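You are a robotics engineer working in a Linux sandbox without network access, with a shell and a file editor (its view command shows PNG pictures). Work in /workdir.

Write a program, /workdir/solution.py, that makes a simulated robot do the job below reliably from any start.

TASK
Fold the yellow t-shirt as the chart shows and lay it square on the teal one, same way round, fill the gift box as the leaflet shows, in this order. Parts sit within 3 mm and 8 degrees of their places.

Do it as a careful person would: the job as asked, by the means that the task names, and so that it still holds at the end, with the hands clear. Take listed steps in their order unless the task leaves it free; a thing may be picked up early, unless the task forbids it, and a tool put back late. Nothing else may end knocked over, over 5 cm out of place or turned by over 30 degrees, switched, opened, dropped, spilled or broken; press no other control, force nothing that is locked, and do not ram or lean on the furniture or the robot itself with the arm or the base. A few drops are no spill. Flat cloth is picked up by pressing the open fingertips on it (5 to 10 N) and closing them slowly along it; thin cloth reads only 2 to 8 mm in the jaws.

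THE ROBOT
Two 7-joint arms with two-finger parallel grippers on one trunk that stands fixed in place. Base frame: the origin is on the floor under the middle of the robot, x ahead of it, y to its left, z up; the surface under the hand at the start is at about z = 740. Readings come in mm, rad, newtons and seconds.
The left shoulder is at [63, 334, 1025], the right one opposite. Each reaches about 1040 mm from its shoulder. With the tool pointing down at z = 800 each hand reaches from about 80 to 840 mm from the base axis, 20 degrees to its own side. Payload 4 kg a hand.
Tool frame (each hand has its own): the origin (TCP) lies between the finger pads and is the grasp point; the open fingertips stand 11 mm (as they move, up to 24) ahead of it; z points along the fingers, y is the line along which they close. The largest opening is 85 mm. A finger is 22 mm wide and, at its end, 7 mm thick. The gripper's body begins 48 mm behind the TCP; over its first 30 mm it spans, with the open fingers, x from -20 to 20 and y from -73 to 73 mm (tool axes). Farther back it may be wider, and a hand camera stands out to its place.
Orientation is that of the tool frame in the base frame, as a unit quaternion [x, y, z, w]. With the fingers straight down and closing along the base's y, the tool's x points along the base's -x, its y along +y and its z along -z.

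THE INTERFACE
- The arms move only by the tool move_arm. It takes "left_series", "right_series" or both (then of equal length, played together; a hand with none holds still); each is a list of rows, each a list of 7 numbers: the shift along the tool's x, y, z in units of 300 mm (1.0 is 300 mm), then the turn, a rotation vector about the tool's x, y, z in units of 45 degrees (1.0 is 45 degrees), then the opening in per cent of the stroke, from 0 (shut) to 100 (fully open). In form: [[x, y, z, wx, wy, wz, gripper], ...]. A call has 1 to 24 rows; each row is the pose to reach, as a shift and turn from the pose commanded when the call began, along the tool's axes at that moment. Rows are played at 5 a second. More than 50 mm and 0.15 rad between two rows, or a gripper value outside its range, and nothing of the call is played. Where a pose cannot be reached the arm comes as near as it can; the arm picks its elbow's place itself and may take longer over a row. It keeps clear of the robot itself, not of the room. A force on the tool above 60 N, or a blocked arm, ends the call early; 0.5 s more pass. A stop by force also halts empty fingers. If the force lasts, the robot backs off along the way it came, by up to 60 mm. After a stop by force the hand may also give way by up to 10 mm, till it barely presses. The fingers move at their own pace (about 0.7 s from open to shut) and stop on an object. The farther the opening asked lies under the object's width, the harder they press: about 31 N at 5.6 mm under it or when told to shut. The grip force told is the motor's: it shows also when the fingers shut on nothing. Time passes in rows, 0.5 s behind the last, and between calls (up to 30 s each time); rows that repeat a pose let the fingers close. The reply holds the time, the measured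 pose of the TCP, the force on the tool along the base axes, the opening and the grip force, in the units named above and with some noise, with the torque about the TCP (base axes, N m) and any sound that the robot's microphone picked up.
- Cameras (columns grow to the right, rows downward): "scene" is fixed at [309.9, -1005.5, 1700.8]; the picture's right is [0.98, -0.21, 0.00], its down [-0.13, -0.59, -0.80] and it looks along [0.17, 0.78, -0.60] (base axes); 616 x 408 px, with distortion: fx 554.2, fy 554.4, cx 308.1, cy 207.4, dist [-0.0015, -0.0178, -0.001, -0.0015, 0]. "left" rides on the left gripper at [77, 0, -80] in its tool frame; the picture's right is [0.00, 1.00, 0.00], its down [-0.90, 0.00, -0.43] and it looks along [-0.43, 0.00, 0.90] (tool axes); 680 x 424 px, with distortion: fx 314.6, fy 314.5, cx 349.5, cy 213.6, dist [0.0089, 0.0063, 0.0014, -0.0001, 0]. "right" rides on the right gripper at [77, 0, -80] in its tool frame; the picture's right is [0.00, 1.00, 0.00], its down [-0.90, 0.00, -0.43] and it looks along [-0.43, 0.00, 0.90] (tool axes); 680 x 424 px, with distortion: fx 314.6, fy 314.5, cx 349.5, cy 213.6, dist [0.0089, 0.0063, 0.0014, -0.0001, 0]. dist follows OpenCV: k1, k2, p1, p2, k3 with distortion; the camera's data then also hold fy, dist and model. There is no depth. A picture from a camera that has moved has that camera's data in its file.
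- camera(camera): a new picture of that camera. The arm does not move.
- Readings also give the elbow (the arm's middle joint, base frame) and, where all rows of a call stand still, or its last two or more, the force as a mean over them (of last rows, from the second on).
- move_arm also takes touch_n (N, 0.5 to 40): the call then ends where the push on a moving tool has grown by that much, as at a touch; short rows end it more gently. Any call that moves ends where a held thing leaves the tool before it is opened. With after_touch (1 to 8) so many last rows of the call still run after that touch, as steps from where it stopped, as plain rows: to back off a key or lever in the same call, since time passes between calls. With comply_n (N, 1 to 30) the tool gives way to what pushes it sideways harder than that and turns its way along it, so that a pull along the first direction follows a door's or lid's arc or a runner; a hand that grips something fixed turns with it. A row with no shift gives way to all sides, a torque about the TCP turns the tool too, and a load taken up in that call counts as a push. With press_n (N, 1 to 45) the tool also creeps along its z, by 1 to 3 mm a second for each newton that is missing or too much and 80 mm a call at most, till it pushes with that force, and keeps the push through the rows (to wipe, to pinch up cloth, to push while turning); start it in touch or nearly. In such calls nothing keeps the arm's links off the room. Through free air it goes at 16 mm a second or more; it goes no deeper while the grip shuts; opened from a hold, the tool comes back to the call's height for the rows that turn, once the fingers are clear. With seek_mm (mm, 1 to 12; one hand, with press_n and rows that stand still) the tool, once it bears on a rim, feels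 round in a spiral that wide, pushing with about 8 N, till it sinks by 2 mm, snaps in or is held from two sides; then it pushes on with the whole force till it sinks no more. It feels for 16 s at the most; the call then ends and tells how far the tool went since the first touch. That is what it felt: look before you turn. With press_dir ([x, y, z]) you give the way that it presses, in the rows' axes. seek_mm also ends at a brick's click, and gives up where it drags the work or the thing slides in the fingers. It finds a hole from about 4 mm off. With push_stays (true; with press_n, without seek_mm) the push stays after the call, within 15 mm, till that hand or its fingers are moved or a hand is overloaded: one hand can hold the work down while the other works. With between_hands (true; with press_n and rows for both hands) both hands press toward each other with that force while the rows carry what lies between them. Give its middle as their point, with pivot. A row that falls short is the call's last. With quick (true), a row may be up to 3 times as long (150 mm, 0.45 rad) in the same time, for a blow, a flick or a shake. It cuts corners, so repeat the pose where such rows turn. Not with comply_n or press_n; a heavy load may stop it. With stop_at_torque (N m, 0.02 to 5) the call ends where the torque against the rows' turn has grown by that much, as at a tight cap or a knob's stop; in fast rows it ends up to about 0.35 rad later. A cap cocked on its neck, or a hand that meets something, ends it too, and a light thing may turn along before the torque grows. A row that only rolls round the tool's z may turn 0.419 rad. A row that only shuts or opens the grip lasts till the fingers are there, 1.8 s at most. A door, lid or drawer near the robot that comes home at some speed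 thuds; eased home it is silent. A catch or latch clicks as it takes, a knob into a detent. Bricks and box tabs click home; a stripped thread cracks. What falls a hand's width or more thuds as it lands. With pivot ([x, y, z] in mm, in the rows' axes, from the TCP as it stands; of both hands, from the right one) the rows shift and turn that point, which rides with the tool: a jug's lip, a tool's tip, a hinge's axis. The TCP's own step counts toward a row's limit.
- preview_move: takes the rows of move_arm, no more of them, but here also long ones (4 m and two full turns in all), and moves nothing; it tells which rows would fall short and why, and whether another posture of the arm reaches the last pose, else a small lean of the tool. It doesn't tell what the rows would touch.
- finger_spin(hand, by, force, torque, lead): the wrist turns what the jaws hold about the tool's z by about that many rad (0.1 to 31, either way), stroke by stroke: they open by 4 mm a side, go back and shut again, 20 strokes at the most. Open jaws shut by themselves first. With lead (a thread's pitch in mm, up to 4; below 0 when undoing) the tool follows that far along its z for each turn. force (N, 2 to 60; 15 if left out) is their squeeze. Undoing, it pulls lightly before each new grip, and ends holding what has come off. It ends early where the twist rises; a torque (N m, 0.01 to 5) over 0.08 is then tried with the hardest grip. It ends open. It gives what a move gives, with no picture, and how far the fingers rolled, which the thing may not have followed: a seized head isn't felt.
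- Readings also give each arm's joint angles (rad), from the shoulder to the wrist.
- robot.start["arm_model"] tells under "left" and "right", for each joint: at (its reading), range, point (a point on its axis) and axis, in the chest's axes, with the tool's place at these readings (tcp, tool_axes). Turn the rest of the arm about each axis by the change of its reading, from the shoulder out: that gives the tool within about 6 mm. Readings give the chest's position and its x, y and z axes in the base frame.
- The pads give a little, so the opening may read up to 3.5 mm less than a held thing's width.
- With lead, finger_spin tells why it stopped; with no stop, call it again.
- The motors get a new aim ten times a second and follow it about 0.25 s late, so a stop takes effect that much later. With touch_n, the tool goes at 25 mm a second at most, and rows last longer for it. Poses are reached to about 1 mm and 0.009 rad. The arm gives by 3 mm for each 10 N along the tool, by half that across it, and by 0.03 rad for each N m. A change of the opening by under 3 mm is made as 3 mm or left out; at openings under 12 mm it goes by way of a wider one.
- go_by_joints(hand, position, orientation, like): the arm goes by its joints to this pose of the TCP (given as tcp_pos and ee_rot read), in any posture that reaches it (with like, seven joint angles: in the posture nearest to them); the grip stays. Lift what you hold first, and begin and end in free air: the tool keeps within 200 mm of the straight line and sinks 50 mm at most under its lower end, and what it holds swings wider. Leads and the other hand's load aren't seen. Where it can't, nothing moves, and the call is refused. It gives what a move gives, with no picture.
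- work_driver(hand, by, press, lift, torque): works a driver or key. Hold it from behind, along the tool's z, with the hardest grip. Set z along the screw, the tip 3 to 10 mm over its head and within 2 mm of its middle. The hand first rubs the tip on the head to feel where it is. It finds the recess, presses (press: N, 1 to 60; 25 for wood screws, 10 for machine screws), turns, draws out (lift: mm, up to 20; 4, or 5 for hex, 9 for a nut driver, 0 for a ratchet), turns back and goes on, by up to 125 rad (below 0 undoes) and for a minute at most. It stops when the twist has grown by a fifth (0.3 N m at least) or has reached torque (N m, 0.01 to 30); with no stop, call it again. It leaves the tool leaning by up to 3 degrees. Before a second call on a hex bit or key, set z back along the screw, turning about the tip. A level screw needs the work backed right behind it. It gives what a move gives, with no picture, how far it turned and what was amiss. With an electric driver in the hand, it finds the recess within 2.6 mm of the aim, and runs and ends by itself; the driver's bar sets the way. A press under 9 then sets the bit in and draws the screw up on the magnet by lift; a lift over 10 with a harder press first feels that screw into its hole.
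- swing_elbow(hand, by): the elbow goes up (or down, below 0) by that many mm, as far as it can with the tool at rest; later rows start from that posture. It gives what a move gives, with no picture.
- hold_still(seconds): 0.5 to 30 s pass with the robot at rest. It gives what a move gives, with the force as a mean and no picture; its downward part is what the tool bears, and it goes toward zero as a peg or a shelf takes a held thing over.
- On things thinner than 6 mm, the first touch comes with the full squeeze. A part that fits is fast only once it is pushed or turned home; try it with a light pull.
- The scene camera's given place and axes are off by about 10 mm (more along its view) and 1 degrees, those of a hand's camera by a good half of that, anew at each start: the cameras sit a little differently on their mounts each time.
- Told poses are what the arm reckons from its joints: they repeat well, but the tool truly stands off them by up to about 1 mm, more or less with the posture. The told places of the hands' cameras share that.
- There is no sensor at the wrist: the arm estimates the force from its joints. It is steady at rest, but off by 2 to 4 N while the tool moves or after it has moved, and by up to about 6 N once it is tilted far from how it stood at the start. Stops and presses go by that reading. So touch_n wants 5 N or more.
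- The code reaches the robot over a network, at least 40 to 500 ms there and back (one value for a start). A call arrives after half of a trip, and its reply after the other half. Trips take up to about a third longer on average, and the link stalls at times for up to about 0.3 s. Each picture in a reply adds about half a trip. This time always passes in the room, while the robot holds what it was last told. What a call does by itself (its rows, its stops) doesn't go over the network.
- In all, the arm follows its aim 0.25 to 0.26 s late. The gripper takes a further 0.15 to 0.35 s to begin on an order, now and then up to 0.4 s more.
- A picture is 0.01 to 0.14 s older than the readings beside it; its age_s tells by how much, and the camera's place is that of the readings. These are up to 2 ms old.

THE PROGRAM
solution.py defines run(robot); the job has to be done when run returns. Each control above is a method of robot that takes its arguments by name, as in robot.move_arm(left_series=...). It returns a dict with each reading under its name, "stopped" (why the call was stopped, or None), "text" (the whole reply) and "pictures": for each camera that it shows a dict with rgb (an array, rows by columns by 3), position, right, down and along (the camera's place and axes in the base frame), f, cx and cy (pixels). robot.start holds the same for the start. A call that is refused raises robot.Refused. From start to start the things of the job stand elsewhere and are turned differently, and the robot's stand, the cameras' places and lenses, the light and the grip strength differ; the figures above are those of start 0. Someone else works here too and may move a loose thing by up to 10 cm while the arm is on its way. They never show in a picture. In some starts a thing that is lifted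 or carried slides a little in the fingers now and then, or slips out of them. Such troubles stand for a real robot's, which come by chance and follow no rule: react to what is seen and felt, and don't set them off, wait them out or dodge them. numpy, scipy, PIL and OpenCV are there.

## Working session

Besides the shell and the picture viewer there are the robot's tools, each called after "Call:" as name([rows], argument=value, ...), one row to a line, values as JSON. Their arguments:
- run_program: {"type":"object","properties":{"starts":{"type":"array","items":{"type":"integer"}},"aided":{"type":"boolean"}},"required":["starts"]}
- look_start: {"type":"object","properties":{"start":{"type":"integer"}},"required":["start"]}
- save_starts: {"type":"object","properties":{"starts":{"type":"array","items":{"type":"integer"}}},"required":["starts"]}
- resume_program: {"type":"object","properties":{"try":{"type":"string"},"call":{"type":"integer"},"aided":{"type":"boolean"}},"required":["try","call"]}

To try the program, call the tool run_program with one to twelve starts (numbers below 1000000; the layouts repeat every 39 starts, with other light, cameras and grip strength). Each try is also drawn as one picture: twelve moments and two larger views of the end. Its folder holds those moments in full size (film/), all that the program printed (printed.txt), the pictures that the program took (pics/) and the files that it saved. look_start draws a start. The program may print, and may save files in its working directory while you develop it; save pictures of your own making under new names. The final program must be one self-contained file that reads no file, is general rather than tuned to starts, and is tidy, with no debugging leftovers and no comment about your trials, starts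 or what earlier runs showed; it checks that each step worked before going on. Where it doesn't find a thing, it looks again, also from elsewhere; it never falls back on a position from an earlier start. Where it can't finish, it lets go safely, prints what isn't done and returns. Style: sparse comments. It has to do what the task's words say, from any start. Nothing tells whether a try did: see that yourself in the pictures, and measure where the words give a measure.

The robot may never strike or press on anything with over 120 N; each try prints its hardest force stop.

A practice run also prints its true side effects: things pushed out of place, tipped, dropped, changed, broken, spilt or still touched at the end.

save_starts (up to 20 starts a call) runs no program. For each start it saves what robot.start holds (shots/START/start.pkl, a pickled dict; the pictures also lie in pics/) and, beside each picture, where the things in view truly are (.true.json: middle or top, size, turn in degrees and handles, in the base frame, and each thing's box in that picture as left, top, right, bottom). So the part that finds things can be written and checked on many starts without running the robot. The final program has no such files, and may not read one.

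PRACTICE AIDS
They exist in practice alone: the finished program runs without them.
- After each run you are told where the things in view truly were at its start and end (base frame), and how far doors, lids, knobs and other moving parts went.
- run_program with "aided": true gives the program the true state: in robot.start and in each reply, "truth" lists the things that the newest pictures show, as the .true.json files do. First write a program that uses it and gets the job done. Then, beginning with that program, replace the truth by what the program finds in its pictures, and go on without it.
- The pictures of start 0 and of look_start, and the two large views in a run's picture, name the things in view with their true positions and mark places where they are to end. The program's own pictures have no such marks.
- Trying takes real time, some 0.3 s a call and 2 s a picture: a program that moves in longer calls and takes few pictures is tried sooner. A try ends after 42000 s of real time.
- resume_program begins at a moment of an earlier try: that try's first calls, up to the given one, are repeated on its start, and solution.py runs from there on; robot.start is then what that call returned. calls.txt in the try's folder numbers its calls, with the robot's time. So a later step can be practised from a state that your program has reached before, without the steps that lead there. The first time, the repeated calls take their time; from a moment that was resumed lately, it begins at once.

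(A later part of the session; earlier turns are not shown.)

```bash
cd /workdir && ls && ls runs | tail -10 && for s in 12 15; do echo == $s; cat runs/025_start$s/log.txt | cut -c1-260; done
```

```text
build.sh
data
fin
mk.sh
pics
runs
shots
solution.py
src
start0
tools
view
023_start15
023_start16
023_start3
023_start5
024_start12
024_start15
024_start3
024_start5
025_start12
025_start15
== 12
1 t9 r6 go_b home:552<__init__:600 | l [470.2, 165.2, 1272.8] F[-3, -1, -2] w85.0 g0 e1445
2 t9 r7 came __init__:601<run:1311 left
3 t19 r13 go_b home:552<__init__:600 | r [469.9, -164.8, 1272.7] F[-2, -2, 1] w85.0 g0 e1445
4 t19 r14 came __init__:601<run:1311 right
5 t22 r16 move __init__:600<run:1311 | l [520.4, 165.1, 1276.2] F[-2, -1, -2] w85.0 g0 e1436
6 t22 r17 came __init__:601<run:1311 left
7 t24 r18 move __init__:600<run:1311 | r [520.5, -165.7, 1276.3] F[-3, -1, 0] w85.0 g0 e1434
8 t24 r18 came __init__:601<run:1311 right
    mount_error [-0.1, -0.2, -0.0] [1.6, 3.2, -0.6]
    mount_error [-0.3, 0.3, 0.2] [-2.6, 2.4, 2.7]
9 t26 r21 move travel:560<survey:622 | l [520.3, 165.3, 1276.0] F[-2, -1, -2] w85.0 g0 e1436 | r [520.8, -165.0, 1276.3] F[-2, -1, 0] w85.0 g0 e1434
10 t26 r22 came survey:623<__init__:604 left
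11 t26 r23 came survey:623<__init__:604 right
    find_box [671.2, -380.4, 0.0] -0.13
front 195.0 line 100.0
12 t31 r25 move travel:560<overlook:961 | l [458.9, 100.9, 978.7] F[-2, 1, -1] w85.0 g0 e1432 | r [415.1, -299.9, 1039.9] F[0, 0, 0] w85.0 g0 e1442
13 t31 r26 came overlook:962<run:1320 left
hang
14 t34 r28 move steps:1317<run:1321 | l [483.0, 149.4, 1121.2] F[-2, -2, -2] w85.0 g0 e1446 | r [423.6, -172.9, 1055.3] F[0, -2, 2] w85.0 g0 e1444
      q [0.8, 0.0, 0.2, 1.8, 0.4, 0.9, -0.7] [0.7, 0.1, 0.4, 1.8, -0.1, 1.1, 0.1]
15 t36 r29 move steps:1317<run:1321 | l [506.7, 200.0, 1264.2] F[-2, -3, -3] w85.0 g0 e1441 | r [431.9, -44.5, 1070.3] F[-1, -2, -1] w85.0 g0 e1444
      q [0.9, -0.1, 0.3, 1.6, 0.5, 1.0, -0.6] [0.8, 0.1, 0.2, 1.8, -0.2, 0.8, -0.5]
16 t38 r31 move steps:1317<run:1321 | l [531.3, 250.0, 1406.8] F[-1, -1, -1] w85.0 g0 e1437 | r [440.3, 83.1, 1085.5] F[0, -2, 2] w85.0 g0 e1439
      q [0.8, -0.2, 0.3, 1.4, 0.6, 1.0, -0.4] [1.1, 0.2, 0.3, 1.8, -0.1, 0.5, -1.2]
17 t40 r32 move steps:1317<run:1321 | l [555.2, 300.8, 1550.1] F[-4, -2, -4] w85.0 g0 e1440 | r [448.9, 210.0, 1100.3] F[-1, 0, 1] w85.0 g0 e1418
      q [0.9, -0.2, 0.5, 1.1, 0.5, 1.0, -0.1] [1.4, 0.4, 0.5, 1.7, 0.0, 0.3, -1.8]
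view 82
18 t42 r34 move steps:1317<run:1323 | r [462.9, 196.9, 1100.1] F[-1, -1, -1] w85.0 g0 e1423
      q [1.0, 0.3, 0.1, 1.7, -0.1, 0.3, -1.5]
19 t44 r35 move steps:1317<run:1323 | r [476.2, 183.9, 1101.1] F[0, -1, 0] w85.0 g0 e1422
      q [0.7, 0.3, -0.2, 1.6, -0.3, 0.3, -1.1]
20 t45 r36 move steps:1317<run:1323 | r [491.0, 169.8, 1100.2] F[-1, -1, 1] w85.0 g0 e1413
      q [0.4, 0.4, -0.5, 1.6, -0.4, 0.4, -0.9]
21 t46 r37 move steps:1317<run:1323 | r [505.2, 156.2, 1099.8] F[1, -1, 1] w85.0 g0 e1398
      q [0.1, 0.5, -0.7, 1.6, -0.4, 0.4, -0.7]
view 110
22 t48 r38 move steps:1317<run:1323 | r [524.5, 150.3, 1099.9] F[0, -3, 1] w85.0 g0 e1379
      q [0.1, 0.6, -0.8, 1.4, -0.3, 0.6, -0.6]
23 t49 r39 move steps:1317<run:1323 | r [543.7, 144.8, 1100.3] F[0, -2, 0] w85.0 g0 e1355
      q [0.1, 0.7, -0.8, 1.3, -0.3, 0.8, -0.5]
24 t50 r40 move steps:1317<run:1323 | r [562.9, 139.4, 1100.1] F[-2, -2, 0] w85.0 g0 e1326
      q [0.1, 0.8, -0.8, 1.1, -0.3, 1.0, -0.4]
25 t51 r41 move steps:1317<run:1323 | r [580.5, 134.1, 1101.4] F[0, -3, 1] w85.0 g0 e1290
      q [0.1, 0.9, -0.9, 0.9, -0.2, 1.2, -0.3]
pre
26 t53 r42 move steps:1317<run:1325 | r [583.8, 141.9, 1110.8] F[1, -2, -1] w85.0 g0 e1280
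      q [-0.0, 0.9, -1.0, 1.0, -0.2, 1.0, 0.1]
27 t54 r43 move steps:1317<run:1325 | r [586.2, 151.3, 1119.9] F[-1, -4, 0] w85.0 g0 e1259
      q [-0.1, 1.0, -1.2, 1.1, -0.2, 0.8, 0.5]
28 t56 r44 move steps:1317<run:1325 | r [588.3, 160.2, 1130.9] F[1, -2, -2] w85.0 g0 e1225
      q [-0.2, 1.1, -1.3, 1.2, -0.1, 0.7, 0.8]
29 t58 r45 move steps:1317<run:1325 | r [590.2, 170.6, 1140.2] F[0, -2, -2] w85.0 g0 e1179
      q [-0.2, 1.2, -1.5, 1.3, 0.0, 0.5, 1.2]
30 t59 r47 move steps:1317<run:1325 | r [589.4, 197.9, 1136.3] F[-2, -1, -1] w85.0 g0 e1176
      q [-0.1, 1.2, -1.5, 1.2, 0.0, 0.5, 1.2]
31 t61 r48 move steps:1317<run:1325 | r [590.1, 224.3, 1132.7] F[-1, -2, 1] w85.0 g0 e1174
      q [-0.1, 1.2, -1.4, 1.2, 0.0, 0.5, 1.2]
32 t62 r49 move steps:1317<run:1325 | r [589.2, 252.0, 1129.3] F[2, -2, 0] w85.0 g0 e1171
      q [0.0, 1.2, -1.4, 1.1, 0.1, 0.5, 1.2]
33 t64 r50 move steps:1317<run:1325 | r [592.1, 278.4, 1125.8] F[-1, -2, -1] w85.0 g0 e1167
      q [0.1, 1.2, -1.4, 1.1, 0.1, 0.5, 1.2]
spread
34 t66 r51 move steps:1317<run:1326 | l [566.3, 287.6, 1487.5] F[0, -2, -3] w85.0 g0 e1444 | r [592.0, 198.3, 1126.2] F[0, -1, 0] w85.0 g0 e1234
      q [0.9, -0.1, 0.7, 1.0, 0.3, 1.1, 0.3] [-0.1, 1.1, -1.3, 1.2, 0.1, 0.5, 1.1]
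35 t68 r52 move steps:1317<run:1326 | l [577.6, 275.1, 1424.7] F[-2, -1, -1] w85.0 g0 e1445 | r [594.7, 115.6, 1127.9] F[0, -2, 0] w85.0 g0 e1286
      q [0.9, 0.0, 0.8, 1.0, -0.0, 1.2, 0.8] [-0.2, 0.9, -1.3, 1.3, 0.1, 0.6, 1.0]
36 t69 r54 move steps:1317<run:1326 | l [589.1, 262.5, 1361.8] F[0, -2, -2] w85.0 g0 e1439 | r [597.2, 32.6, 1129.1] F[0, -2, 1] w85.0 g0 e1322
      q [0.7, 0.2, 0.9, 0.9, -0.3, 1.4, 1.3] [-0.4, 0.8, -1.3, 1.3, 0.1, 0.8, 1.0]
37 t72 r55 move steps:1317<run:1326 | l [599.7, 250.2, 1299.4] F[-1, 1, -2] w85.0 g0 e1425 | r [600.5, -49.7, 1130.0] F[-3, -1, -1] w85.0 g0 e1351
      q [0.5, 0.3, 0.8, 0.9, -0.5, 1.6, 1.7] [-0.5, 0.7, -1.3, 1.3, 0.2, 0.9, 1.0]
38 t74 r57 move steps:1317<run:1327 | l [627.4, 262.2, 1249.7] F[-2, 0, -1] w85.0 g0 e1410 | r [627.0, -63.6, 1122.1] F[-2, 0, 0] w85.0 g0 e1355
      q [0.4, 0.4, 0.8, 0.9, -0.5, 1.6, 1.7] [-0.4, 0.7, -1.1, 1.2, 0.3, 1.0, 1.0]
39 t75 r58 move steps:1317<run:1327 | l [655.4, 276.4, 1199.9] F[-1, -1, -3] w85.0 g0 e1387 | r [653.9, -76.9, 1114.2] F[0, -3, 0] w85.0 g0 e1349
      q [0.4, 0.5, 0.8, 0.8, -0.6, 1.6, 1.7] [-0.2, 0.7, -1.0, 1.1, 0.4, 1.2, 1.0]
40 t77 r59 move steps:1317<run:1327 | l [682.9, 289.7, 1149.5] F[-3, -2, -2] w85.0 g0 e1357 | r [681.0, -90.3, 1105.9] F[0, -2, 1] w85.0 g0 e1338
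      q [0.3, 0.7, 0.8, 0.7, -0.6, 1.6, 1.8] [-0.1, 0.7, -0.9, 0.9, 0.5, 1.3, 1.0]
41 t78 r60 move steps:1317<run:1327 | l [710.7, 302.8, 1099.5] F[-2, -2, -2] w85.0 g0 e1316 | r [708.0, -104.6, 1098.9] F[-1, -2, 0] w85.0 g0 e1322
      q [0.2, 0.8, 0.7, 0.6, -0.7, 1.7, 1.7] [0.0, 0.8, -0.8, 0.7, 0.6, 1.4, 1.0]
hem
42 t81 r61 move steps:1317<run:1330 | l [654.9, 288.0, 1075.1] F[-1, 0, 0] w85.0 g0 e1352 | r [652.3, -89.3, 1075.1] F[0, -2, 0] w85.0 g0 e1343
      q [0.4, 0.7, 0.8, 1.0, -0.6, 1.6, 1.7] [0.0, 0.7, -0.8, 0.9, 0.5, 1.4, 0.8]
43 t82 r63 move steps:1317<run:1330 | l [597.8, 272.7, 1051.4] F[-3, 1, 0] w85.0 g0 e1376 | r [595.8, -73.7, 1052.0] F[1, 0, 0] w85.0 g0 e1358
      q [0.5, 0.6, 0.8, 1.2, -0.5, 1.5, 1.6] [0.0, 0.7, -0.8, 1.1, 0.5, 1.3, 0.6]
44 t84 r64 move steps:1317<run:1330 | l [541.9, 257.7, 1027.3] F[-1, 1, -1] w85.0 g0 e1393 | r [539.9, -58.2, 1027.2] F[1, 0, 1] w85.0 g0 e1369
      q [0.6, 0.5, 0.9, 1.4, -0.5, 1.4, 1.5] [0.0, 0.6, -0.8, 1.2, 0.4, 1.3, 0.4]
45 t85 r65 move steps:1317<run:1330 | l [485.4, 242.5, 1003.6] F[2, -2, -2] w85.0 g0 e1406 | r [484.7, -42.3, 1004.0] F[2, -2, 1] w85.0 g0 e1376
      q [0.8, 0.4, 1.0, 1.6, -0.5, 1.3, 1.3] [0.1, 0.6, -0.8, 1.4, 0.3, 1.3, 0.2]
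46 t86 r66 move steps:1317<run:1330 | l [421.6, 242.2, 1054.6] F[0, -1, -4] w85.0 g0 e1437 | r [420.8, -43.2, 1055.1] F[0, -2, 0] w85.0 g0 e1407
      q [1.0, 0.2, 1.0, 1.7, -0.3, 1.3, 1.1] [0.1, 0.4, -0.8, 1.4, 0.3, 1.3, 0.1]
47 t88 r68 move steps:1317<run:1330 | l [357.8, 243.1, 1106.3] F[0, 0, -1] w85.0 g0 e1444 | r [358.0, -42.7, 1106.6] F[1, 0, 0] w85.0 g0 e1429
      q [1.2, -0.1, 0.9, 1.7, -0.0, 1.4, 0.8] [0.1, 0.3, -0.9, 1.4, 0.2, 1.4, 0.1]
48 t89 r69 move steps:1317<run:1330 | l [293.4, 242.7, 1157.4] F[-1, -1, -2] w85.0 g0 e1427 | r [293.8, -42.5, 1157.9] F[1, -3, -1] w85.0 g0 e1442
      q [1.2, -0.3, 0.6, 1.7, 0.1, 1.6, 0.5] [0.0, 0.2, -0.9, 1.4, 0.1, 1.6, 0.1]
49 t90 r70 move steps:1317<run:1330 | l [229.4, 243.0, 1208.8] F[-2, -2, -4] w85.0 g0 e1413 | r [230.0, -43.2, 1209.2] F[1, -3, 0] w85.0 g0 e1445
      q [1.1, -0.4, 0.4, 1.6, 0.1, 1.8, 0.3] [0.1, 0.0, -1.0, 1.3, -0.0, 1.7, 0.0]
50 t93 r71 move steps:1317<run:1330 | l [341.3, 242.5, 1137.0] F[-3, 0, -3] w85.0 g0 e1440 | r [342.1, -42.5, 1138.3] F[1, -3, -2] w85.0 g0 e1434
      q [1.2, -0.2, 0.8, 1.7, 0.0, 1.5, 0.7] [0.1, 0.2, -0.9, 1.4, 0.1, 1.5, 0.1]
51 t95 r73 move steps:1317<run:1330 | l [453.6, 243.1, 1066.9] F[-1, -2, -2] w85.0 g0 e1428 | r [454.0, -42.3, 1066.7] F[-1, -1, 0] w85.0 g0 e1398
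      q [0.9, 0.3, 1.0, 1.6, -0.4, 1.4, 1.2] [0.1, 0.5, -0.8, 1.3, 0.3, 1.4, 0.2]
52 t97 r74 move steps:1317<run:1330 | l [565.9, 242.2, 995.2] F[-2, 0, -4] w85.0 g0 e1366 | r [566.7, -43.1, 995.1] F[0, -2, -1] w85.0 g0 e1336
      q [0.6, 0.6, 0.9, 1.4, -0.6, 1.4, 1.4] [0.1, 0.7, -0.8, 1.1, 0.4, 1.4, 0.3]
53 t99 r76 move steps:1317<run:1330 | l [679.6, 242.8, 924.9] F[-2, 0, -2] w85.0 g0 e1274 | r [678.8, -42.8, 924.0] F[-2, -3, -1] w85.0 g0 e1241
      q [0.4, 0.9, 0.8, 1.0, -0.7, 1.5, 1.3] [0.2, 1.0, -0.7, 0.7, 0.5, 1.4, 0.4]
== 15
1 t9 r6 go_b home:552<__init__:600 | l [470.5, 165.3, 1272.5] F[0, 2, 1] w85.3 g0 e1445
2 t9 r7 came __init__:601<run:1311 left
3 t18 r12 go_b home:552<__init__:600 | r [469.9, -164.4, 1272.6] F[0, 0, 0] w85.3 g0 e1445
4 t18 r13 came __init__:601<run:1311 right
5 t19 r14 move __init__:600<run:1311 | l [520.7, 165.1, 1275.6] F[-2, 2, 0] w85.3 g0 e1434
6 t19 r14 came __init__:601<run:1311 left
7 t20 r15 move __init__:600<run:1311 | r [520.5, -164.7, 1276.3] F[-1, -1, 2] w85.3 g0 e1435
8 t20 r16 came __init__:601<run:1311 right
    mount_error [0.4, -0.1, 0.1] [0.1, -3.0, 6.8]
    mount_error [-0.4, 0.0, -0.1] [1.6, -5.5, 11.7]
9 t22 r17 move travel:560<survey:622 | l [520.4, 165.0, 1275.5] F[-1, 2, 0] w85.3 g0 e1434 | r [520.5, -164.9, 1276.2] F[0, 0, 1] w85.3 g0 e1436
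10 t22 r18 came survey:623<__init__:604 left
11 t22 r18 came survey:623<__init__:604 right
    find_box [670.2, -29.4, 0.0] 0.33
front 193.0 line 341.62
12 t24 r20 move travel:560<overlook:961 | l [455.6, 341.9, 978.8] F[1, 2, 2] w85.3 g0 e1444 | r [412.6, -58.8, 1039.7] F[0, 1, 2] w85.3 g0 e1422
13 t26 r23 go_b home:552<travel:565 | l [456.9, 341.6, 978.6] F[0, 2, 1] w85.3 g0 e1444
14 t26 r23 came overlook:962<run:1320 left
hang
15 t28 r25 move steps:1317<run:1321 | l [481.1, 331.4, 1122.1] F[0, 2, -1] w85.3 g0 e1442 | r [422.5, 9.2, 1055.4] F[-1, 1, 1] w85.3 g0 e1428
      q [-0.0, -0.1, -0.0, 1.9, -0.0, 0.8, 0.1] [0.8, 0.3, 0.1, 1.5, -0.0, 1.1, -0.4]
16 t30 r26 move steps:1317<run:1321 | l [506.3, 320.8, 1264.4] F[-1, 1, -2] w85.3 g0 e1435 | r [430.7, 75.9, 1070.6] F[-1, 0, 1] w85.3 g0 e1431
      q [-0.0, -0.2, -0.0, 1.7, 0.0, 0.9, 0.1] [1.0, 0.3, 0.2, 1.6, -0.0, 0.9, -0.8]
17 t31 r27 move steps:1317<run:1321 | l [530.9, 311.0, 1407.7] F[-1, 3, 0] w85.3 g0 e1436 | r [440.0, 143.5, 1085.1] F[-1, 0, -1] w85.3 g0 e1429
      q [-0.0, -0.2, -0.1, 1.4, 0.1, 0.9, 0.1] [1.1, 0.3, 0.3, 1.6, 0.0, 0.6, -1.3]
18 t32 r28 move steps:1317<run:1321 | l [555.3, 300.0, 1549.2] F[-2, 2, -1] w85.3 g0 e1442 | r [448.3, 210.7, 1100.4] F[1, -1, 1] w85.3 g0 e1418
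      q [0.0, -0.1, -0.1, 1.0, 0.1, 0.9, 0.1] [1.4, 0.4, 0.5, 1.7, 0.1, 0.3, -1.8]
view 82
19 t34 r29 move steps:1317<run:1323 | r [462.7, 196.2, 1100.6] F[0, 0, 0] w85.3 g0 e1423
      q [1.0, 0.3, 0.1, 1.7, -0.1, 0.3, -1.5]
20 t35 r30 move steps:1317<run:1323 | r [477.1, 183.2, 1099.9] F[0, 0, 1] w85.3 g0 e1421
      q [0.6, 0.3, -0.2, 1.6, -0.2, 0.3, -1.2]
21 t36 r31 move steps:1317<run:1323 | r [490.3, 170.5, 1100.8] F[-2, 1, -1] w85.3 g0 e1413
      q [0.3, 0.4, -0.5, 1.6, -0.3, 0.4, -0.9]
22 t36 r31 move steps:1317<run:1323 | r [505.1, 156.4, 1100.2] F[-1, 0, 0] w85.3 g0 e1395
      q [0.1, 0.5, -0.8, 1.6, -0.3, 0.4, -0.8]
view 110
23 t37 r32 move steps:1317<run:1323 | r [523.5, 151.2, 1100.7] F[-1, -1, 0] w85.3 g0 e1375
      q [0.0, 0.6, -0.8, 1.4, -0.2, 0.6, -0.7]
24 t38 r32 move steps:1317<run:1323 | r [543.2, 145.6, 1100.3] F[1, 2, 0] w85.3 g0 e1349
      q [0.0, 0.7, -0.9, 1.3, -0.2, 0.8, -0.5]
25 t39 r33 move steps:1317<run:1323 | r [561.6, 139.6, 1100.9] F[-2, 0, 1] w85.3 g0 e1322
      q [0.0, 0.8, -0.9, 1.1, -0.2, 1.0, -0.5]
26 t40 r33 move steps:1317<run:1323 | r [581.9, 133.6, 1100.2] F[0, 0, 0] w85.3 g0 e1286
      q [0.1, 0.9, -0.9, 0.9, -0.2, 1.2, -0.4]
pre
27 t41 r34 move steps:1317<run:1325 | r [584.1, 142.2, 1110.8] F[0, -1, 0] w85.3 g0 e1274
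      q [-0.0, 1.0, -1.1, 1.0, -0.1, 1.0, 0.0]
28 t42 r35 move steps:1317<run:1325 | r [586.0, 151.5, 1120.3] F[0, 1, -1] w85.3 g0 e1251
      q [-0.1, 1.0, -1.2, 1.1, -0.1, 0.8, 0.4]
29 t43 r36 move steps:1317<run:1325 | r [588.0, 160.4, 1130.0] F[-1, -1, -1] w85.3 g0 e1216
      q [-0.2, 1.1, -1.4, 1.2, 0.0, 0.7, 0.8]
30 t44 r37 move steps:1317<run:1325 | r [590.2, 169.7, 1139.9] F[-1, 0, 0] w85.3 g0 e1168
      q [-0.2, 1.2, -1.5, 1.3, 0.1, 0.5, 1.1]
31 t45 r38 move steps:1317<run:1325 | r [589.7, 197.1, 1136.0] F[-2, 0, 1] w85.3 g0 e1167
      q [-0.1, 1.2, -1.5, 1.2, 0.1, 0.5, 1.1]
32 t47 r39 move steps:1317<run:1325 | r [590.7, 224.2, 1132.4] F[-1, 1, 0] w85.3 g0 e1164
      q [-0.1, 1.2, -1.5, 1.2, 0.1, 0.5, 1.1]
33 t48 r40 move steps:1317<run:1325 | r [590.0, 252.1, 1128.6] F[-1, 0, 1] w85.3 g0 e1161
      q [0.0, 1.3, -1.5, 1.1, 0.1, 0.5, 1.1]
34 t48 r40 move steps:1317<run:1325 | r [590.0, 279.0, 1124.4] F[1, 1, 0] w85.3 g0 e1157
      q [0.1, 1.3, -1.4, 1.1, 0.1, 0.5, 1.1]
spread
35 t50 r42 move steps:1317<run:1326 | l [566.3, 347.8, 1487.0] F[-1, 2, 0] w85.3 g0 e1445 | r [592.4, 257.0, 1126.4] F[0, 1, 1] w85.3 g0 e1220
      q [0.0, -0.1, 0.1, 1.0, -0.1, 1.1, 0.6] [0.1, 1.1, -1.3, 1.1, 0.2, 0.5, 1.0]
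36 t52 r42 move steps:1317<run:1326 | l [577.4, 395.3, 1425.4] F[-2, 2, 0] w85.3 g0 e1445 | r [595.1, 235.2, 1127.8] F[0, 0, 1] w85.3 g0 e1270
      q [-0.1, 0.1, 0.3, 0.9, -0.4, 1.3, 1.2] [0.1, 1.0, -1.2, 1.1, 0.2, 0.6, 0.9]
37 t53 r43 move steps:1317<run:1326 | l [588.4, 444.5, 1362.5] F[-2, 1, 1] w85.3 g0 e1435 | r [598.0, 213.7, 1128.9] F[-2, 1, 0] w85.3 g0 e1305
      q [-0.3, 0.2, 0.3, 0.8, -0.5, 1.5, 1.6] [0.2, 0.9, -1.0, 1.0, 0.3, 0.8, 0.8]
38 t54 r45 move steps:1317<run:1326 | l [599.1, 491.8, 1299.5] F[-1, 2, 0] w85.3 g0 e1404 | r [599.9, 191.9, 1130.1] F[0, 1, 1] w85.3 g0 e1329
      q [-0.4, 0.4, 0.3, 0.6, -0.5, 1.8, 2.0] [0.2, 0.8, -0.9, 1.0, 0.3, 0.9, 0.7]
39 t55 r45 move steps:1317<run:1327 | l [626.7, 504.2, 1249.2] F[0, 1, -1] w85.3 g0 e1393 | r [625.6, 175.9, 1120.6] F[0, 0, 0] w85.3 g0 e1327
      q [-0.4, 0.5, 0.3, 0.6, -0.5, 1.7, 2.0] [0.3, 0.8, -0.9, 0.9, 0.4, 0.9, 0.7]
40 t56 r46 move steps:1317<run:1327 | l [652.9, 516.8, 1199.8] F[0, 1, 0] w85.3 g0 e1377 | r [650.5, 162.0, 1111.5] F[-1, 1, -1] w85.3 g0 e1326
      q [-0.3, 0.6, 0.3, 0.7, -0.5, 1.6, 2.0] [0.3, 0.8, -0.8, 0.9, 0.4, 0.9, 0.7]
41 t57 r47 move steps:1317<run:1327 | l [679.3, 529.4, 1149.2] F[0, 2, 1] w85.3 g0 e1352 | r [676.3, 145.9, 1103.6] F[-1, 1, 0] w85.3 g0 e1324
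      q [-0.3, 0.7, 0.3, 0.6, -0.4, 1.6, 2.0] [0.3, 0.8, -0.7, 0.9, 0.5, 0.9, 0.7]
42 t58 r48 move steps:1317<run:1327 | l [706.8, 541.6, 1099.7] F[0, 1, 0] w85.3 g0 e1317 | r [701.2, 131.2, 1093.8] F[0, 1, 0] w85.3 g0 e1319
      q [-0.3, 0.8, 0.4, 0.5, -0.4, 1.6, 2.0] [0.3, 0.8, -0.7, 0.9, 0.5, 0.9, 0.7]
hem
43 t59 r48 move steps:1317<run:1330 | l [650.4, 527.3, 1075.2] F[0, 1, 0] w85.3 g0 e1357 | r [646.7, 147.5, 1072.1] F[0, 2, 0] w85.3 g0 e1322
      q [-0.2, 0.7, 0.4, 0.9, -0.4, 1.5, 1.9] [0.4, 0.8, -0.7, 0.9, 0.5, 1.0, 0.5]
44 t60 r49 move steps:1317<run:1330 | l [594.4, 512.5, 1051.6] F[1, 2, 1] w85.3 g0 e1379 | r [592.0, 163.1, 1048.5] F[0, 0, 0] w85.3 g0 e1321
      q [-0.2, 0.6, 0.4, 1.1, -0.3, 1.4, 1.9] [0.5, 0.8, -0.6, 0.9, 0.5, 1.2, 0.3]
45 t61 r50 move steps:1317<run:1330 | l [538.2, 497.9, 1027.8] F[1, 1, 1] w85.3 g0 e1397 | r [536.6, 180.1, 1026.8] F[0, 1, 1] w85.3 g0 e1313
      q [-0.1, 0.5, 0.4, 1.3, -0.3, 1.4, 1.8] [0.6, 0.8, -0.6, 0.8, 0.4, 1.3, 0.2]
46 t62 r50 move steps:1317<run:1330 | l [482.4, 484.0, 1003.6] F[1, 0, 0] w85.3 g0 e1409 | r [480.9, 197.1, 1003.1] F[0, 0, 1] w85.3 g0 e1302
      q [-0.1, 0.4, 0.5, 1.5, -0.3, 1.3, 1.7] [0.7, 0.9, -0.6, 0.8, 0.4, 1.4, -0.0]
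47 t63 r51 move steps:1317<run:1330 | l [419.3, 484.0, 1055.2] F[1, 0, 1] w85.3 g0 e1432 | r [417.1, 196.6, 1055.8] F[0, 2, 1] w85.3 g0 e1341
      q [-0.1, 0.2, 0.5, 1.6, -0.2, 1.4, 1.7] [0.7, 0.7, -0.6, 0.9, 0.4, 1.4, -0.1]
48 t64 r52 move steps:1317<run:1330 | l [355.1, 483.9, 1106.7] F[2, 1, 0] w85.3 g0 e1444 | r [354.0, 195.5, 1105.9] F[0, 2, -1] w85.3 g0 e1370
      q [-0.1, 0.1, 0.5, 1.6, -0.1, 1.5, 1.7] [0.7, 0.6, -0.6, 0.9, 0.3, 1.4, -0.2]
49 t65 r53 move steps:1317<run:1330 | l [291.0, 483.9, 1157.6] F[2, 1, 1] w85.3 g0 e1445 | r [290.3, 195.1, 1157.4] F[0, 0, 0] w85.3 g0 e1391
      q [-0.1, -0.1, 0.5, 1.6, -0.1, 1.7, 1.7] [0.8, 0.5, -0.6, 0.9, 0.3, 1.5, -0.3]
50 t67 r54 move steps:1317<run:1330 | l [227.5, 483.7, 1208.7] F[2, 0, 1] w85.3 g0 e1440 | r [227.1, 195.2, 1208.0] F[0, 1, 2] w85.3 g0 e1401
      q [-0.2, -0.2, 0.5, 1.5, 0.0, 1.9, 1.7] [0.9, 0.5, -0.6, 0.8, 0.3, 1.6, -0.4]
51 t68 r55 move steps:1317<run:1330 | l [340.3, 483.8, 1137.0] F[-1, 2, 0] w85.3 g0 e1445 | r [337.7, 194.4, 1136.3] F[-1, 2, 2] w85.3 g0 e1393
      q [-0.1, 0.0, 0.5, 1.5, -0.1, 1.6, 1.7] [0.7, 0.5, -0.6, 1.0, 0.3, 1.4, -0.2]
52 t70 r57 move steps:1317<run:1330 | l [452.6, 483.6, 1066.1] F[1, 1, 2] w85.3 g0 e1424 | r [448.2, 193.7, 1064.2] F[0, 1, -1] w85.3 g0 e1368
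      q [-0.1, 0.3, 0.5, 1.5, -0.2, 1.5, 1.7] [0.6, 0.6, -0.6, 1.1, 0.4, 1.1, -0.1]
53 t72 r58 move steps:1317<run:1330 | l [564.4, 484.6, 996.2] F[1, 0, 0] w85.3 g0 e1370 | r [558.1, 193.1, 993.3] F[0, 1, 0] w85.3 g0 e1323
      q [-0.1, 0.6, 0.4, 1.2, -0.3, 1.4, 1.6] [0.5, 0.8, -0.5, 1.0, 0.4, 0.9, -0.0]
54 t74 r59 move steps:1317<run:1330 | l [677.2, 484.0, 925.0] F[2, 0, 0] w85.3 g0 e1275 | r [668.7, 193.3, 921.3] F[-1, 0, 0] w85.3 g0 e1251
      q [-0.1, 0.9, 0.4, 0.8, -0.4, 1.5, 1.5] [0.5, 1.0, -0.5, 0.9, 0.5, 0.8, 0.1]
```

```bash
cd /workdir && wc -l fin/*.py && cat fin/7_unfold.py fin/8_fold.py
```

```text
  154 fin/1_geometry.py
  136 fin/2_vision.py
  180 fin/3_things.py
  104 fin/4_arms.py
  296 fin/5_bench.py
   77 fin/6_shirt.py
  176 fin/7_unfold.py
  119 fin/8_fold.py
 1242 total


# Handling cloth

CLOTH = TABLE + 2.5
Grip = namedtuple("Grip", "p rot slide")
Plan = namedtuple("Plan", "cost grip path")


def overlook(bench, target, z=1370, yaw=0, level=TABLE + 4):
    """The shirt's outline as the left hand sees it from this height."""
    eye = vec(min(target[0] - 20, 560 + 0.6 * (1370 - z)), target[1], z)
    aside = vec(bench.front + 220, min(target[1], bench.line) - 400, 1040), down(40)
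    bench.arms.travel({"left": (*gaze(eye, at(target, TABLE)), 100), "right": (*aside, 100)})
    return Outline(bench.arms.look("left"), target, yaw, level)


def stances(hand, points, closing):
    """Orientations with a level closing line in which the hand reaches the points, each with a cost."""
    out = outward(hand, np.mean(points, 0))
    for skew in range(-165, 181, 15):
        yaw = closing + 90 + skew
        if abs(wrap(yaw - out)) <= 115:
            leans = [lean for lean in range(-24, 56, 4) if all(reaches(hand, *tips(p, down(yaw, lean))) for p in points)]
            for lean in leans:
                if (lean - min(leans, key=abs)) % 12 == 0:
                    yield abs(wrap(skew, 180)) + 0.4 * abs(lean) + 0.1 * abs(wrap(yaw - out)), down(yaw, lean)


def choose(arms, options):
    """The cheapest plans, one for each hand, that are in reach and keep the arms apart."""
    def way(hand, plan):
        p, rot, _ = plan.grip
        return between(hand, arms.pose[hand], tips(p + 45 * UP, rot), 8) + [tips(p, rot)] + plan.path[1::2]

    ranked = {hand: [(plan, way(hand, plan)) for plan in sorted(plans, key=lambda plan: plan.cost)[:24]] for hand, plans in options.items()}
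    previews = 0
    for chosen in sorted(itertools.product(*ranked.values()), key=lambda chosen: sum(plan.cost for plan, _ in chosen)):
        plans, ways = (dict(zip(options, column)) for column in zip(*chosen))
        if all(gap(*poses) > 35 for poses in zip(*(ways.get(hand, itertools.repeat(arms.pose[hand])) for hand in HANDS))):
            if arms.possible({hand: [(*pose, 40) for pose in poses] for hand, poses in ways.items()}):
                return plans
            previews += 1
            if previews == 25:
                break
    raise Fault("the shirt cannot be reached where it lies")


def closing_line(rot, inward):
    line = unit(at(rot.apply([0, 1, 0]), 0))
    return line if line @ inward > 0 else -line


def corner_grip(shirt, k, rot, z=CLOTH):
    """A grip on a far corner, with the outer finger just off the cloth."""
    side = shirt.side(k, shirt.end(1) - 30)
    tip = shirt.point(shirt.end(1, side - 25 * k, 12), side, z)
    back, across = -shirt.along, -k * shirt.left
    line = closing_line(rot, back + across)
    share = (line @ back) ** 2 - (line @ across) ** 2
    return Grip(tip + 13 * line + 19 * abs(share) * (across if share > 0 else back), rot, 15 * line)


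def fingertips(arms, hand):
    p, rot = arms.pose[hand]
    return p - tips(np.zeros(3), rot)[0]


def check_hold(arms, hands):
    if min(arms.width(hand) for hand in hands) < 0.7:
        raise Fault("the shirt is not in the fingers")


def squeeze(arms, hands):
    weak = [hand for hand in hands if arms.state[hand + "_grasp_force"] < 12]
    if weak:
        arms.play({hand: [(*arms.pose[hand], opening) for opening in (4, 0)] for hand in weak})
    check_hold(arms, hands)


def pinch(arms, plans, opening=40):
    """Sets the open fingertips on the cloth, and shuts them while the hands slide."""
    grips = {hand: plan.grip for hand, plan in plans.items()}
    arms.go({hand: (*tips(grip.p + 45 * UP, grip.rot), opening) for hand, grip in grips.items()})
    arms.go({hand: tips(grip.p, grip.rot) for hand, grip in grips.items()}, step=20)
    if any(grip.slide.any() for grip in grips.values()):
        arms.play({hand: [(*tips(grip.p + grip.slide * k / 3, grip.rot), opening * max(2 - k, 0) / 3) for k in range(4)]
                   for hand, grip in grips.items()})
    else:
        arms.grip(grips, 0)
    arms.shift(grips, 6 * UP)
    squeeze(arms, grips)


def splayed(hand, rot, angle):
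    """Leans the wrist away from the other hand."""
    return Rot.from_euler("x", -angle * SIDE[hand], degrees=True) * rot


def carrying(x, y, z, half, yaws):
    """Poses with the fingertips at x and z, either side of y."""
    places = {hand: vec(x, y + SIDE[hand] * half, z) for hand in yaws}
    rots = {hand: splayed(hand, easy(hand, p + 24 * UP, yaws[hand]), 6 * (len(yaws) - 1)) for hand, p in places.items()}
    return {hand: (p - rots[hand].apply(24 * UP), rots[hand]) for hand, p in places.items()}


def carry(arms, goals, **options):
    arms.go(goals, **options)
    check_hold(arms, goals)


def leave(arms, hands, sweep, opening=40):
    """Lets go and sweeps the open fingers over the edge, which lays it flat."""
    arms.grip(hands, opening)
    arms.go({hand: eased(hand, arms.pose[hand].p + sweep, arms.pose[hand].rot) for hand in hands}, step=20)
    arms.rise(max(arms.pose[hand].p[2] for hand in hands) + 70)


# Spreading the shirt out

HANG, VIEWS = vec(590, 300, 1120), (55, 82, 110)


def side_view(angle):
    """A level view of the hanging shirt's lower end. The hand lies on its side, which keeps the arm high."""
    rot = down(angle - 100, 52, angle - 10)
    return HANG - 230 * heading(angle) + 30 * UP - rot.apply(CAMERA_AT), rot


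def hang_by_cuff(arms, p, inward):
    p = at(p + 6 * heading(inward), CLOTH)
    plans = choose(arms, {"left": [Plan(cost, Grip(p, rot, np.zeros(3)), []) for cost, rot in stances("left", [p], inward + 90)]})
    pinch(arms, plans)
    yaw = posture("left", *arms.pose["left"])[0]
    carry(arms, {"left": (at(p, 1000), easy("left", at(p, 1000), yaw))})
    carry(arms, {"left": (HANG + vec(-35, 0, 430), down(-10, 75, 0)), "right": side_view(VIEWS[0])}, wait=12)


def lowest_tip(arms):
    """Of the tips that hang lowest, the one on the right hand's side. It is carved out of three silhouettes."""
    cells = HANG + np.stack(np.mgrid[-90:91:3, -90:91:3, -90:120:3], -1).reshape(61, -1, 3)
    cloth = np.ones(cells.shape[:2], bool)
    for angle in VIEWS:
        arms.move("right", *side_view(angle), wait=1)
        view = arms.look("right")
        silhouettes = blobs(morph(view.colour(*YELLOW) > 0.5, cv2.MORPH_CLOSE, 5), 400)
        cloth &= view.sample(np.sum(silhouettes + [0 * view.grey], 0, np.float32), cells) > 0.5
    if cloth.sum() < 30:
        raise Fault("the lower end of the hanging shirt was not seen")
    rank = cells[cloth] @ vec(0, 0.4, 1)
    return cells[cloth][rank < np.sort(rank)[3] + 9].mean(0)


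def lay_by_cuffs(bench, tip):
    arms, yaws = bench.arms, {"left": -90, "right": 90}
    arms.move("right", tip - vec(0, 110, -15), down(90, 80), 55)
    arms.move("right", tip + 5 * UP, step=35, wait=1)
    arms.grip(["right"], 0)
    squeeze(arms, ["right"])
    carry(arms, {"left": (vec(600, bench.line + 150, 1300), down(-90, 30, -20)), "right": (vec(600, bench.line - 150, 1130), down(90, 45, 70))})
    for x, z, wait in ((520, 1076, 2), (490, 996, 0), (220, 806, 0), (120, 766, 0)):
        carry(arms, carrying(bench.front + x, bench.line, z, 200, yaws), step=40, wait=wait)
    leave(arms, HANDS, np.zeros(3), 50)


def lay_by_hem(bench, body):
    arms = bench.arms
    plans = choose(arms, {hand: [Plan(cost, corner_grip(body, k, rot), [])
                                 for cost, rot in stances(hand, [corner_grip(body, k, down(0)).p], body.yaw + 30 * k)]
                          for hand, k in SIDE.items()})
    pinch(arms, plans)
    half = np.linalg.norm(fingertips(arms, "left") - fingertips(arms, "right")) / 2 + 1
    yaws = {hand: posture(hand, *arms.pose[hand])[0] - body.yaw for hand in HANDS}
    for x, z, wait in ((290, 980, 0), (35, 1185, 4), (485, 762, 0)):
        carry(arms, carrying(bench.front + x, bench.line, z, half, yaws), step=40, wait=wait)
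    leave(arms, HANDS, vec(35, 0, -8))


# Folding

def arc(grip, end, rot, n, rise):
    """Poses along the arc that turns the gripped edge over, flattened by rise so that the crease stays down."""
    start, turn = grip.p + grip.slide, (rot * grip.rot.inv()).as_rotvec()
    way, height = at(end - start, 0), end[2] - start[2]
    size = (way @ way + height ** 2) / (2 * np.linalg.norm(way))
    poses = []
    for f in np.arange(1, n + 1) / n:
        angle = f * (math.pi - math.asin(height / size))
        z = max(size * math.sin(angle) * (1 - (1 - rise) * math.sin(math.pi * f)), 6)
        poses.append(tips(start + unit(way) * size * (1 - math.cos(angle)) + z * UP, Rot.from_rotvec(f * turn) * grip.rot))
    return poses


def follow(arms, plans):
    arms.play({hand: [(*pose, 0) for pose in plan.path] for hand, plan in plans.items()})
    check_hold(arms, plans)


def crease(view, shirt, k, low, high):
    """How far out from the middle the crease on one side lies, or None where it is hidden."""
    s, t = np.mgrid[low:high:2, 40:160]
    grid = shirt.point(s, k * t, TABLE + 10)
    yellow, bare = (view.sample(image, grid) > 0.5 for image in (view.colour(*YELLOW), view.table()))
    edges = [t[0, last] for row, beyond in zip(yellow, bare) if row.any()
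             for last in [np.flatnonzero(row)[-1]] if beyond[last + 3:last + 9].sum() > 3]
    return float(np.median(edges)) if len(edges) > 5 else None


def peel(grip, way, rot, lead):
    """Poses that roll the gripped edge over, keeping low, in step with another edge that has lead millimetres to go."""
    start, turn, length = grip.p + grip.slide, (rot * grip.rot.inv()).as_rotvec(), np.linalg.norm(way)
    poses = []
    for f in np.arange(1, 15) / 14:
        gone = max(length - (1 - f) * max(lead, length), 0)
        z = min(6 + 7 * math.sqrt(gone), 36, 26 + (length - gone) / 3)
        poses.append(tips(start + unit(way) * gone + z * UP, Rot.from_rotvec(f * turn) * grip.rot))
    return poses


def fold_side(bench, shirt, k):
    arms, inward, hem = bench.arms, -k * shirt.left, shirt.end(1)
    aims = {"left": (84, hem - 60, hem - 8), "right": (88, -160, -60)}
    s, t = shirt.border(1, k, -150, -60)
    sleeve = shirt.point(s, uniform_filter1d(t, 15), CLOTH)
    lead = 2 * (np.abs(t).max() - 50 - aims["right"][0])

    def grip(hand, rot):
        if hand == "left":
            return corner_grip(shirt, k, rot)
        line = closing_line(rot, inward)
        return Grip(sleeve[np.argmin(sleeve @ (line + 2 * inward))] + 14 * unit(line + 2 * inward), rot, 15 * line * (line @ inward))

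    def plan(hand, cost, rot):
        taken = grip(hand, rot)
        slack = 14 if hand == "left" else 50 - 30 * (closing_line(rot, inward) @ inward) ** 2
        last = down(posture(hand, taken.p, rot)[0], 38, shirt.yaw + 90) if hand == "right" and k < 0 else rot
        way = max(2 * (abs(shirt.local(taken.p + taken.slide)[1]) - aims[hand][0]) - slack, 40)
        return Plan(cost, taken, peel(taken, way * inward, last, lead))

    ends = {hand: grip(hand, down(shirt.yaw)).p for hand in HANDS}
    plans = choose(arms, {hand: [plan(hand, *stance) for stance in stances(hand, [p, p + 160 * inward + 40 * UP], shirt.yaw + 90)]
                          for hand, p in ends.items()})
    pinch(arms, plans)
    follow(arms, plans)
    for _ in range(3):
        seen = {hand: crease(arms.look(hand), shirt, k, *aims[hand][1:]) for hand in HANDS}
        errors = {hand: t - aims[hand][0] for hand, t in seen.items() if t and abs(t - aims[hand][0]) > 2}
        if not errors:
            break
        carry(arms, {hand: (arms.pose[hand].p + inward * np.clip(1.8 * error, -20, 50),) for hand, error in errors.items()}, step=15, wait=1)
    leave(arms, HANDS, 40 * inward - 8 * UP, 30)


def fold_hem(bench, shirt):
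    arms, back, middle = bench.arms, -shirt.along, shirt.edge[:, 0].min() + 222

    def plan(hand, cost, rot):
        grip = corner_grip(shirt, SIDE[hand], rot)
        s, t = shirt.local(grip.p + grip.slide)
        flap = s - middle - 18 - 20 * (closing_line(rot, back) @ shirt.left) ** 2
        return Plan(cost, grip, arc(grip, shirt.point(middle - flap, t, TABLE + 50), splayed(hand, down(posture(hand, grip.p, rot)[0]), 12), 16, 0.75))

    plans = choose(arms, {hand: [plan(hand, *stance) for stance in stances(hand, [corner_grip(shirt, k, down(0)).p], shirt.yaw + 15 * k)]
                          for hand, k in SIDE.items()})
    pinch(arms, plans)
    follow(arms, plans)
    leave(arms, HANDS, 45 * back - 6 * UP)


def turn_over(bench, packet, teal, hands):
    """Lifts the packet by its fold, and lays it face up on the teal shirt from the far edge toward the robot."""
    arms, back, fold = bench.arms, -packet.along, packet.end(1)
    length = fold - packet.edge[:, 0].min()

    def grip(hand, rot):
        if len(hands) == 2:
            return corner_grip(packet, SIDE[hand], rot, TABLE + 8)
        t = (packet.side(1, fold - 40) + packet.side(-1, fold - 40)) / 2
        return Grip(packet.point(packet.end(1, t, 10) - 10, t, TABLE + 8), rot, 17 * closing_line(rot, back))

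    def plan(hand, cost, rot):
        taken = grip(hand, rot)
        return Plan(cost, taken, [tips(taken.p + taken.slide + f * (130 * UP + 50 * back), rot) for f in (0.25, 0.5, 0.75, 1)])

    plans = choose(arms, {hand: [plan(hand, *stance) for stance in stances(hand, [grip(hand, down(0)).p], packet.yaw)] for hand in hands})
    pinch(arms, plans, 50)
    follow(arms, plans)
    places = [fingertips(arms, hand) for hand in hands]
    half, middle = np.linalg.norm(places[0] - places[-1]) / 2 + len(hands) - 1, np.mean(places, 0)
    yaws = {hand: posture(hand, *arms.pose[hand])[0] - packet.yaw for hand in hands}
    near = teal.origin[0] - 111
    carry(arms, carrying(middle[0] - 40, middle[1], TABLE + 330, half, yaws), step=35)
    for x, z, wait in ((100, length + 70, 0), (232, length + 5, 3), (35, 30, 0)):
        carry(arms, carrying(near + x, teal.origin[1], TEAL_TOP + z, half, yaws), step=25 if z == 30 else 45, wait=wait)
    leave(arms, hands, -45 * teal.along)
```

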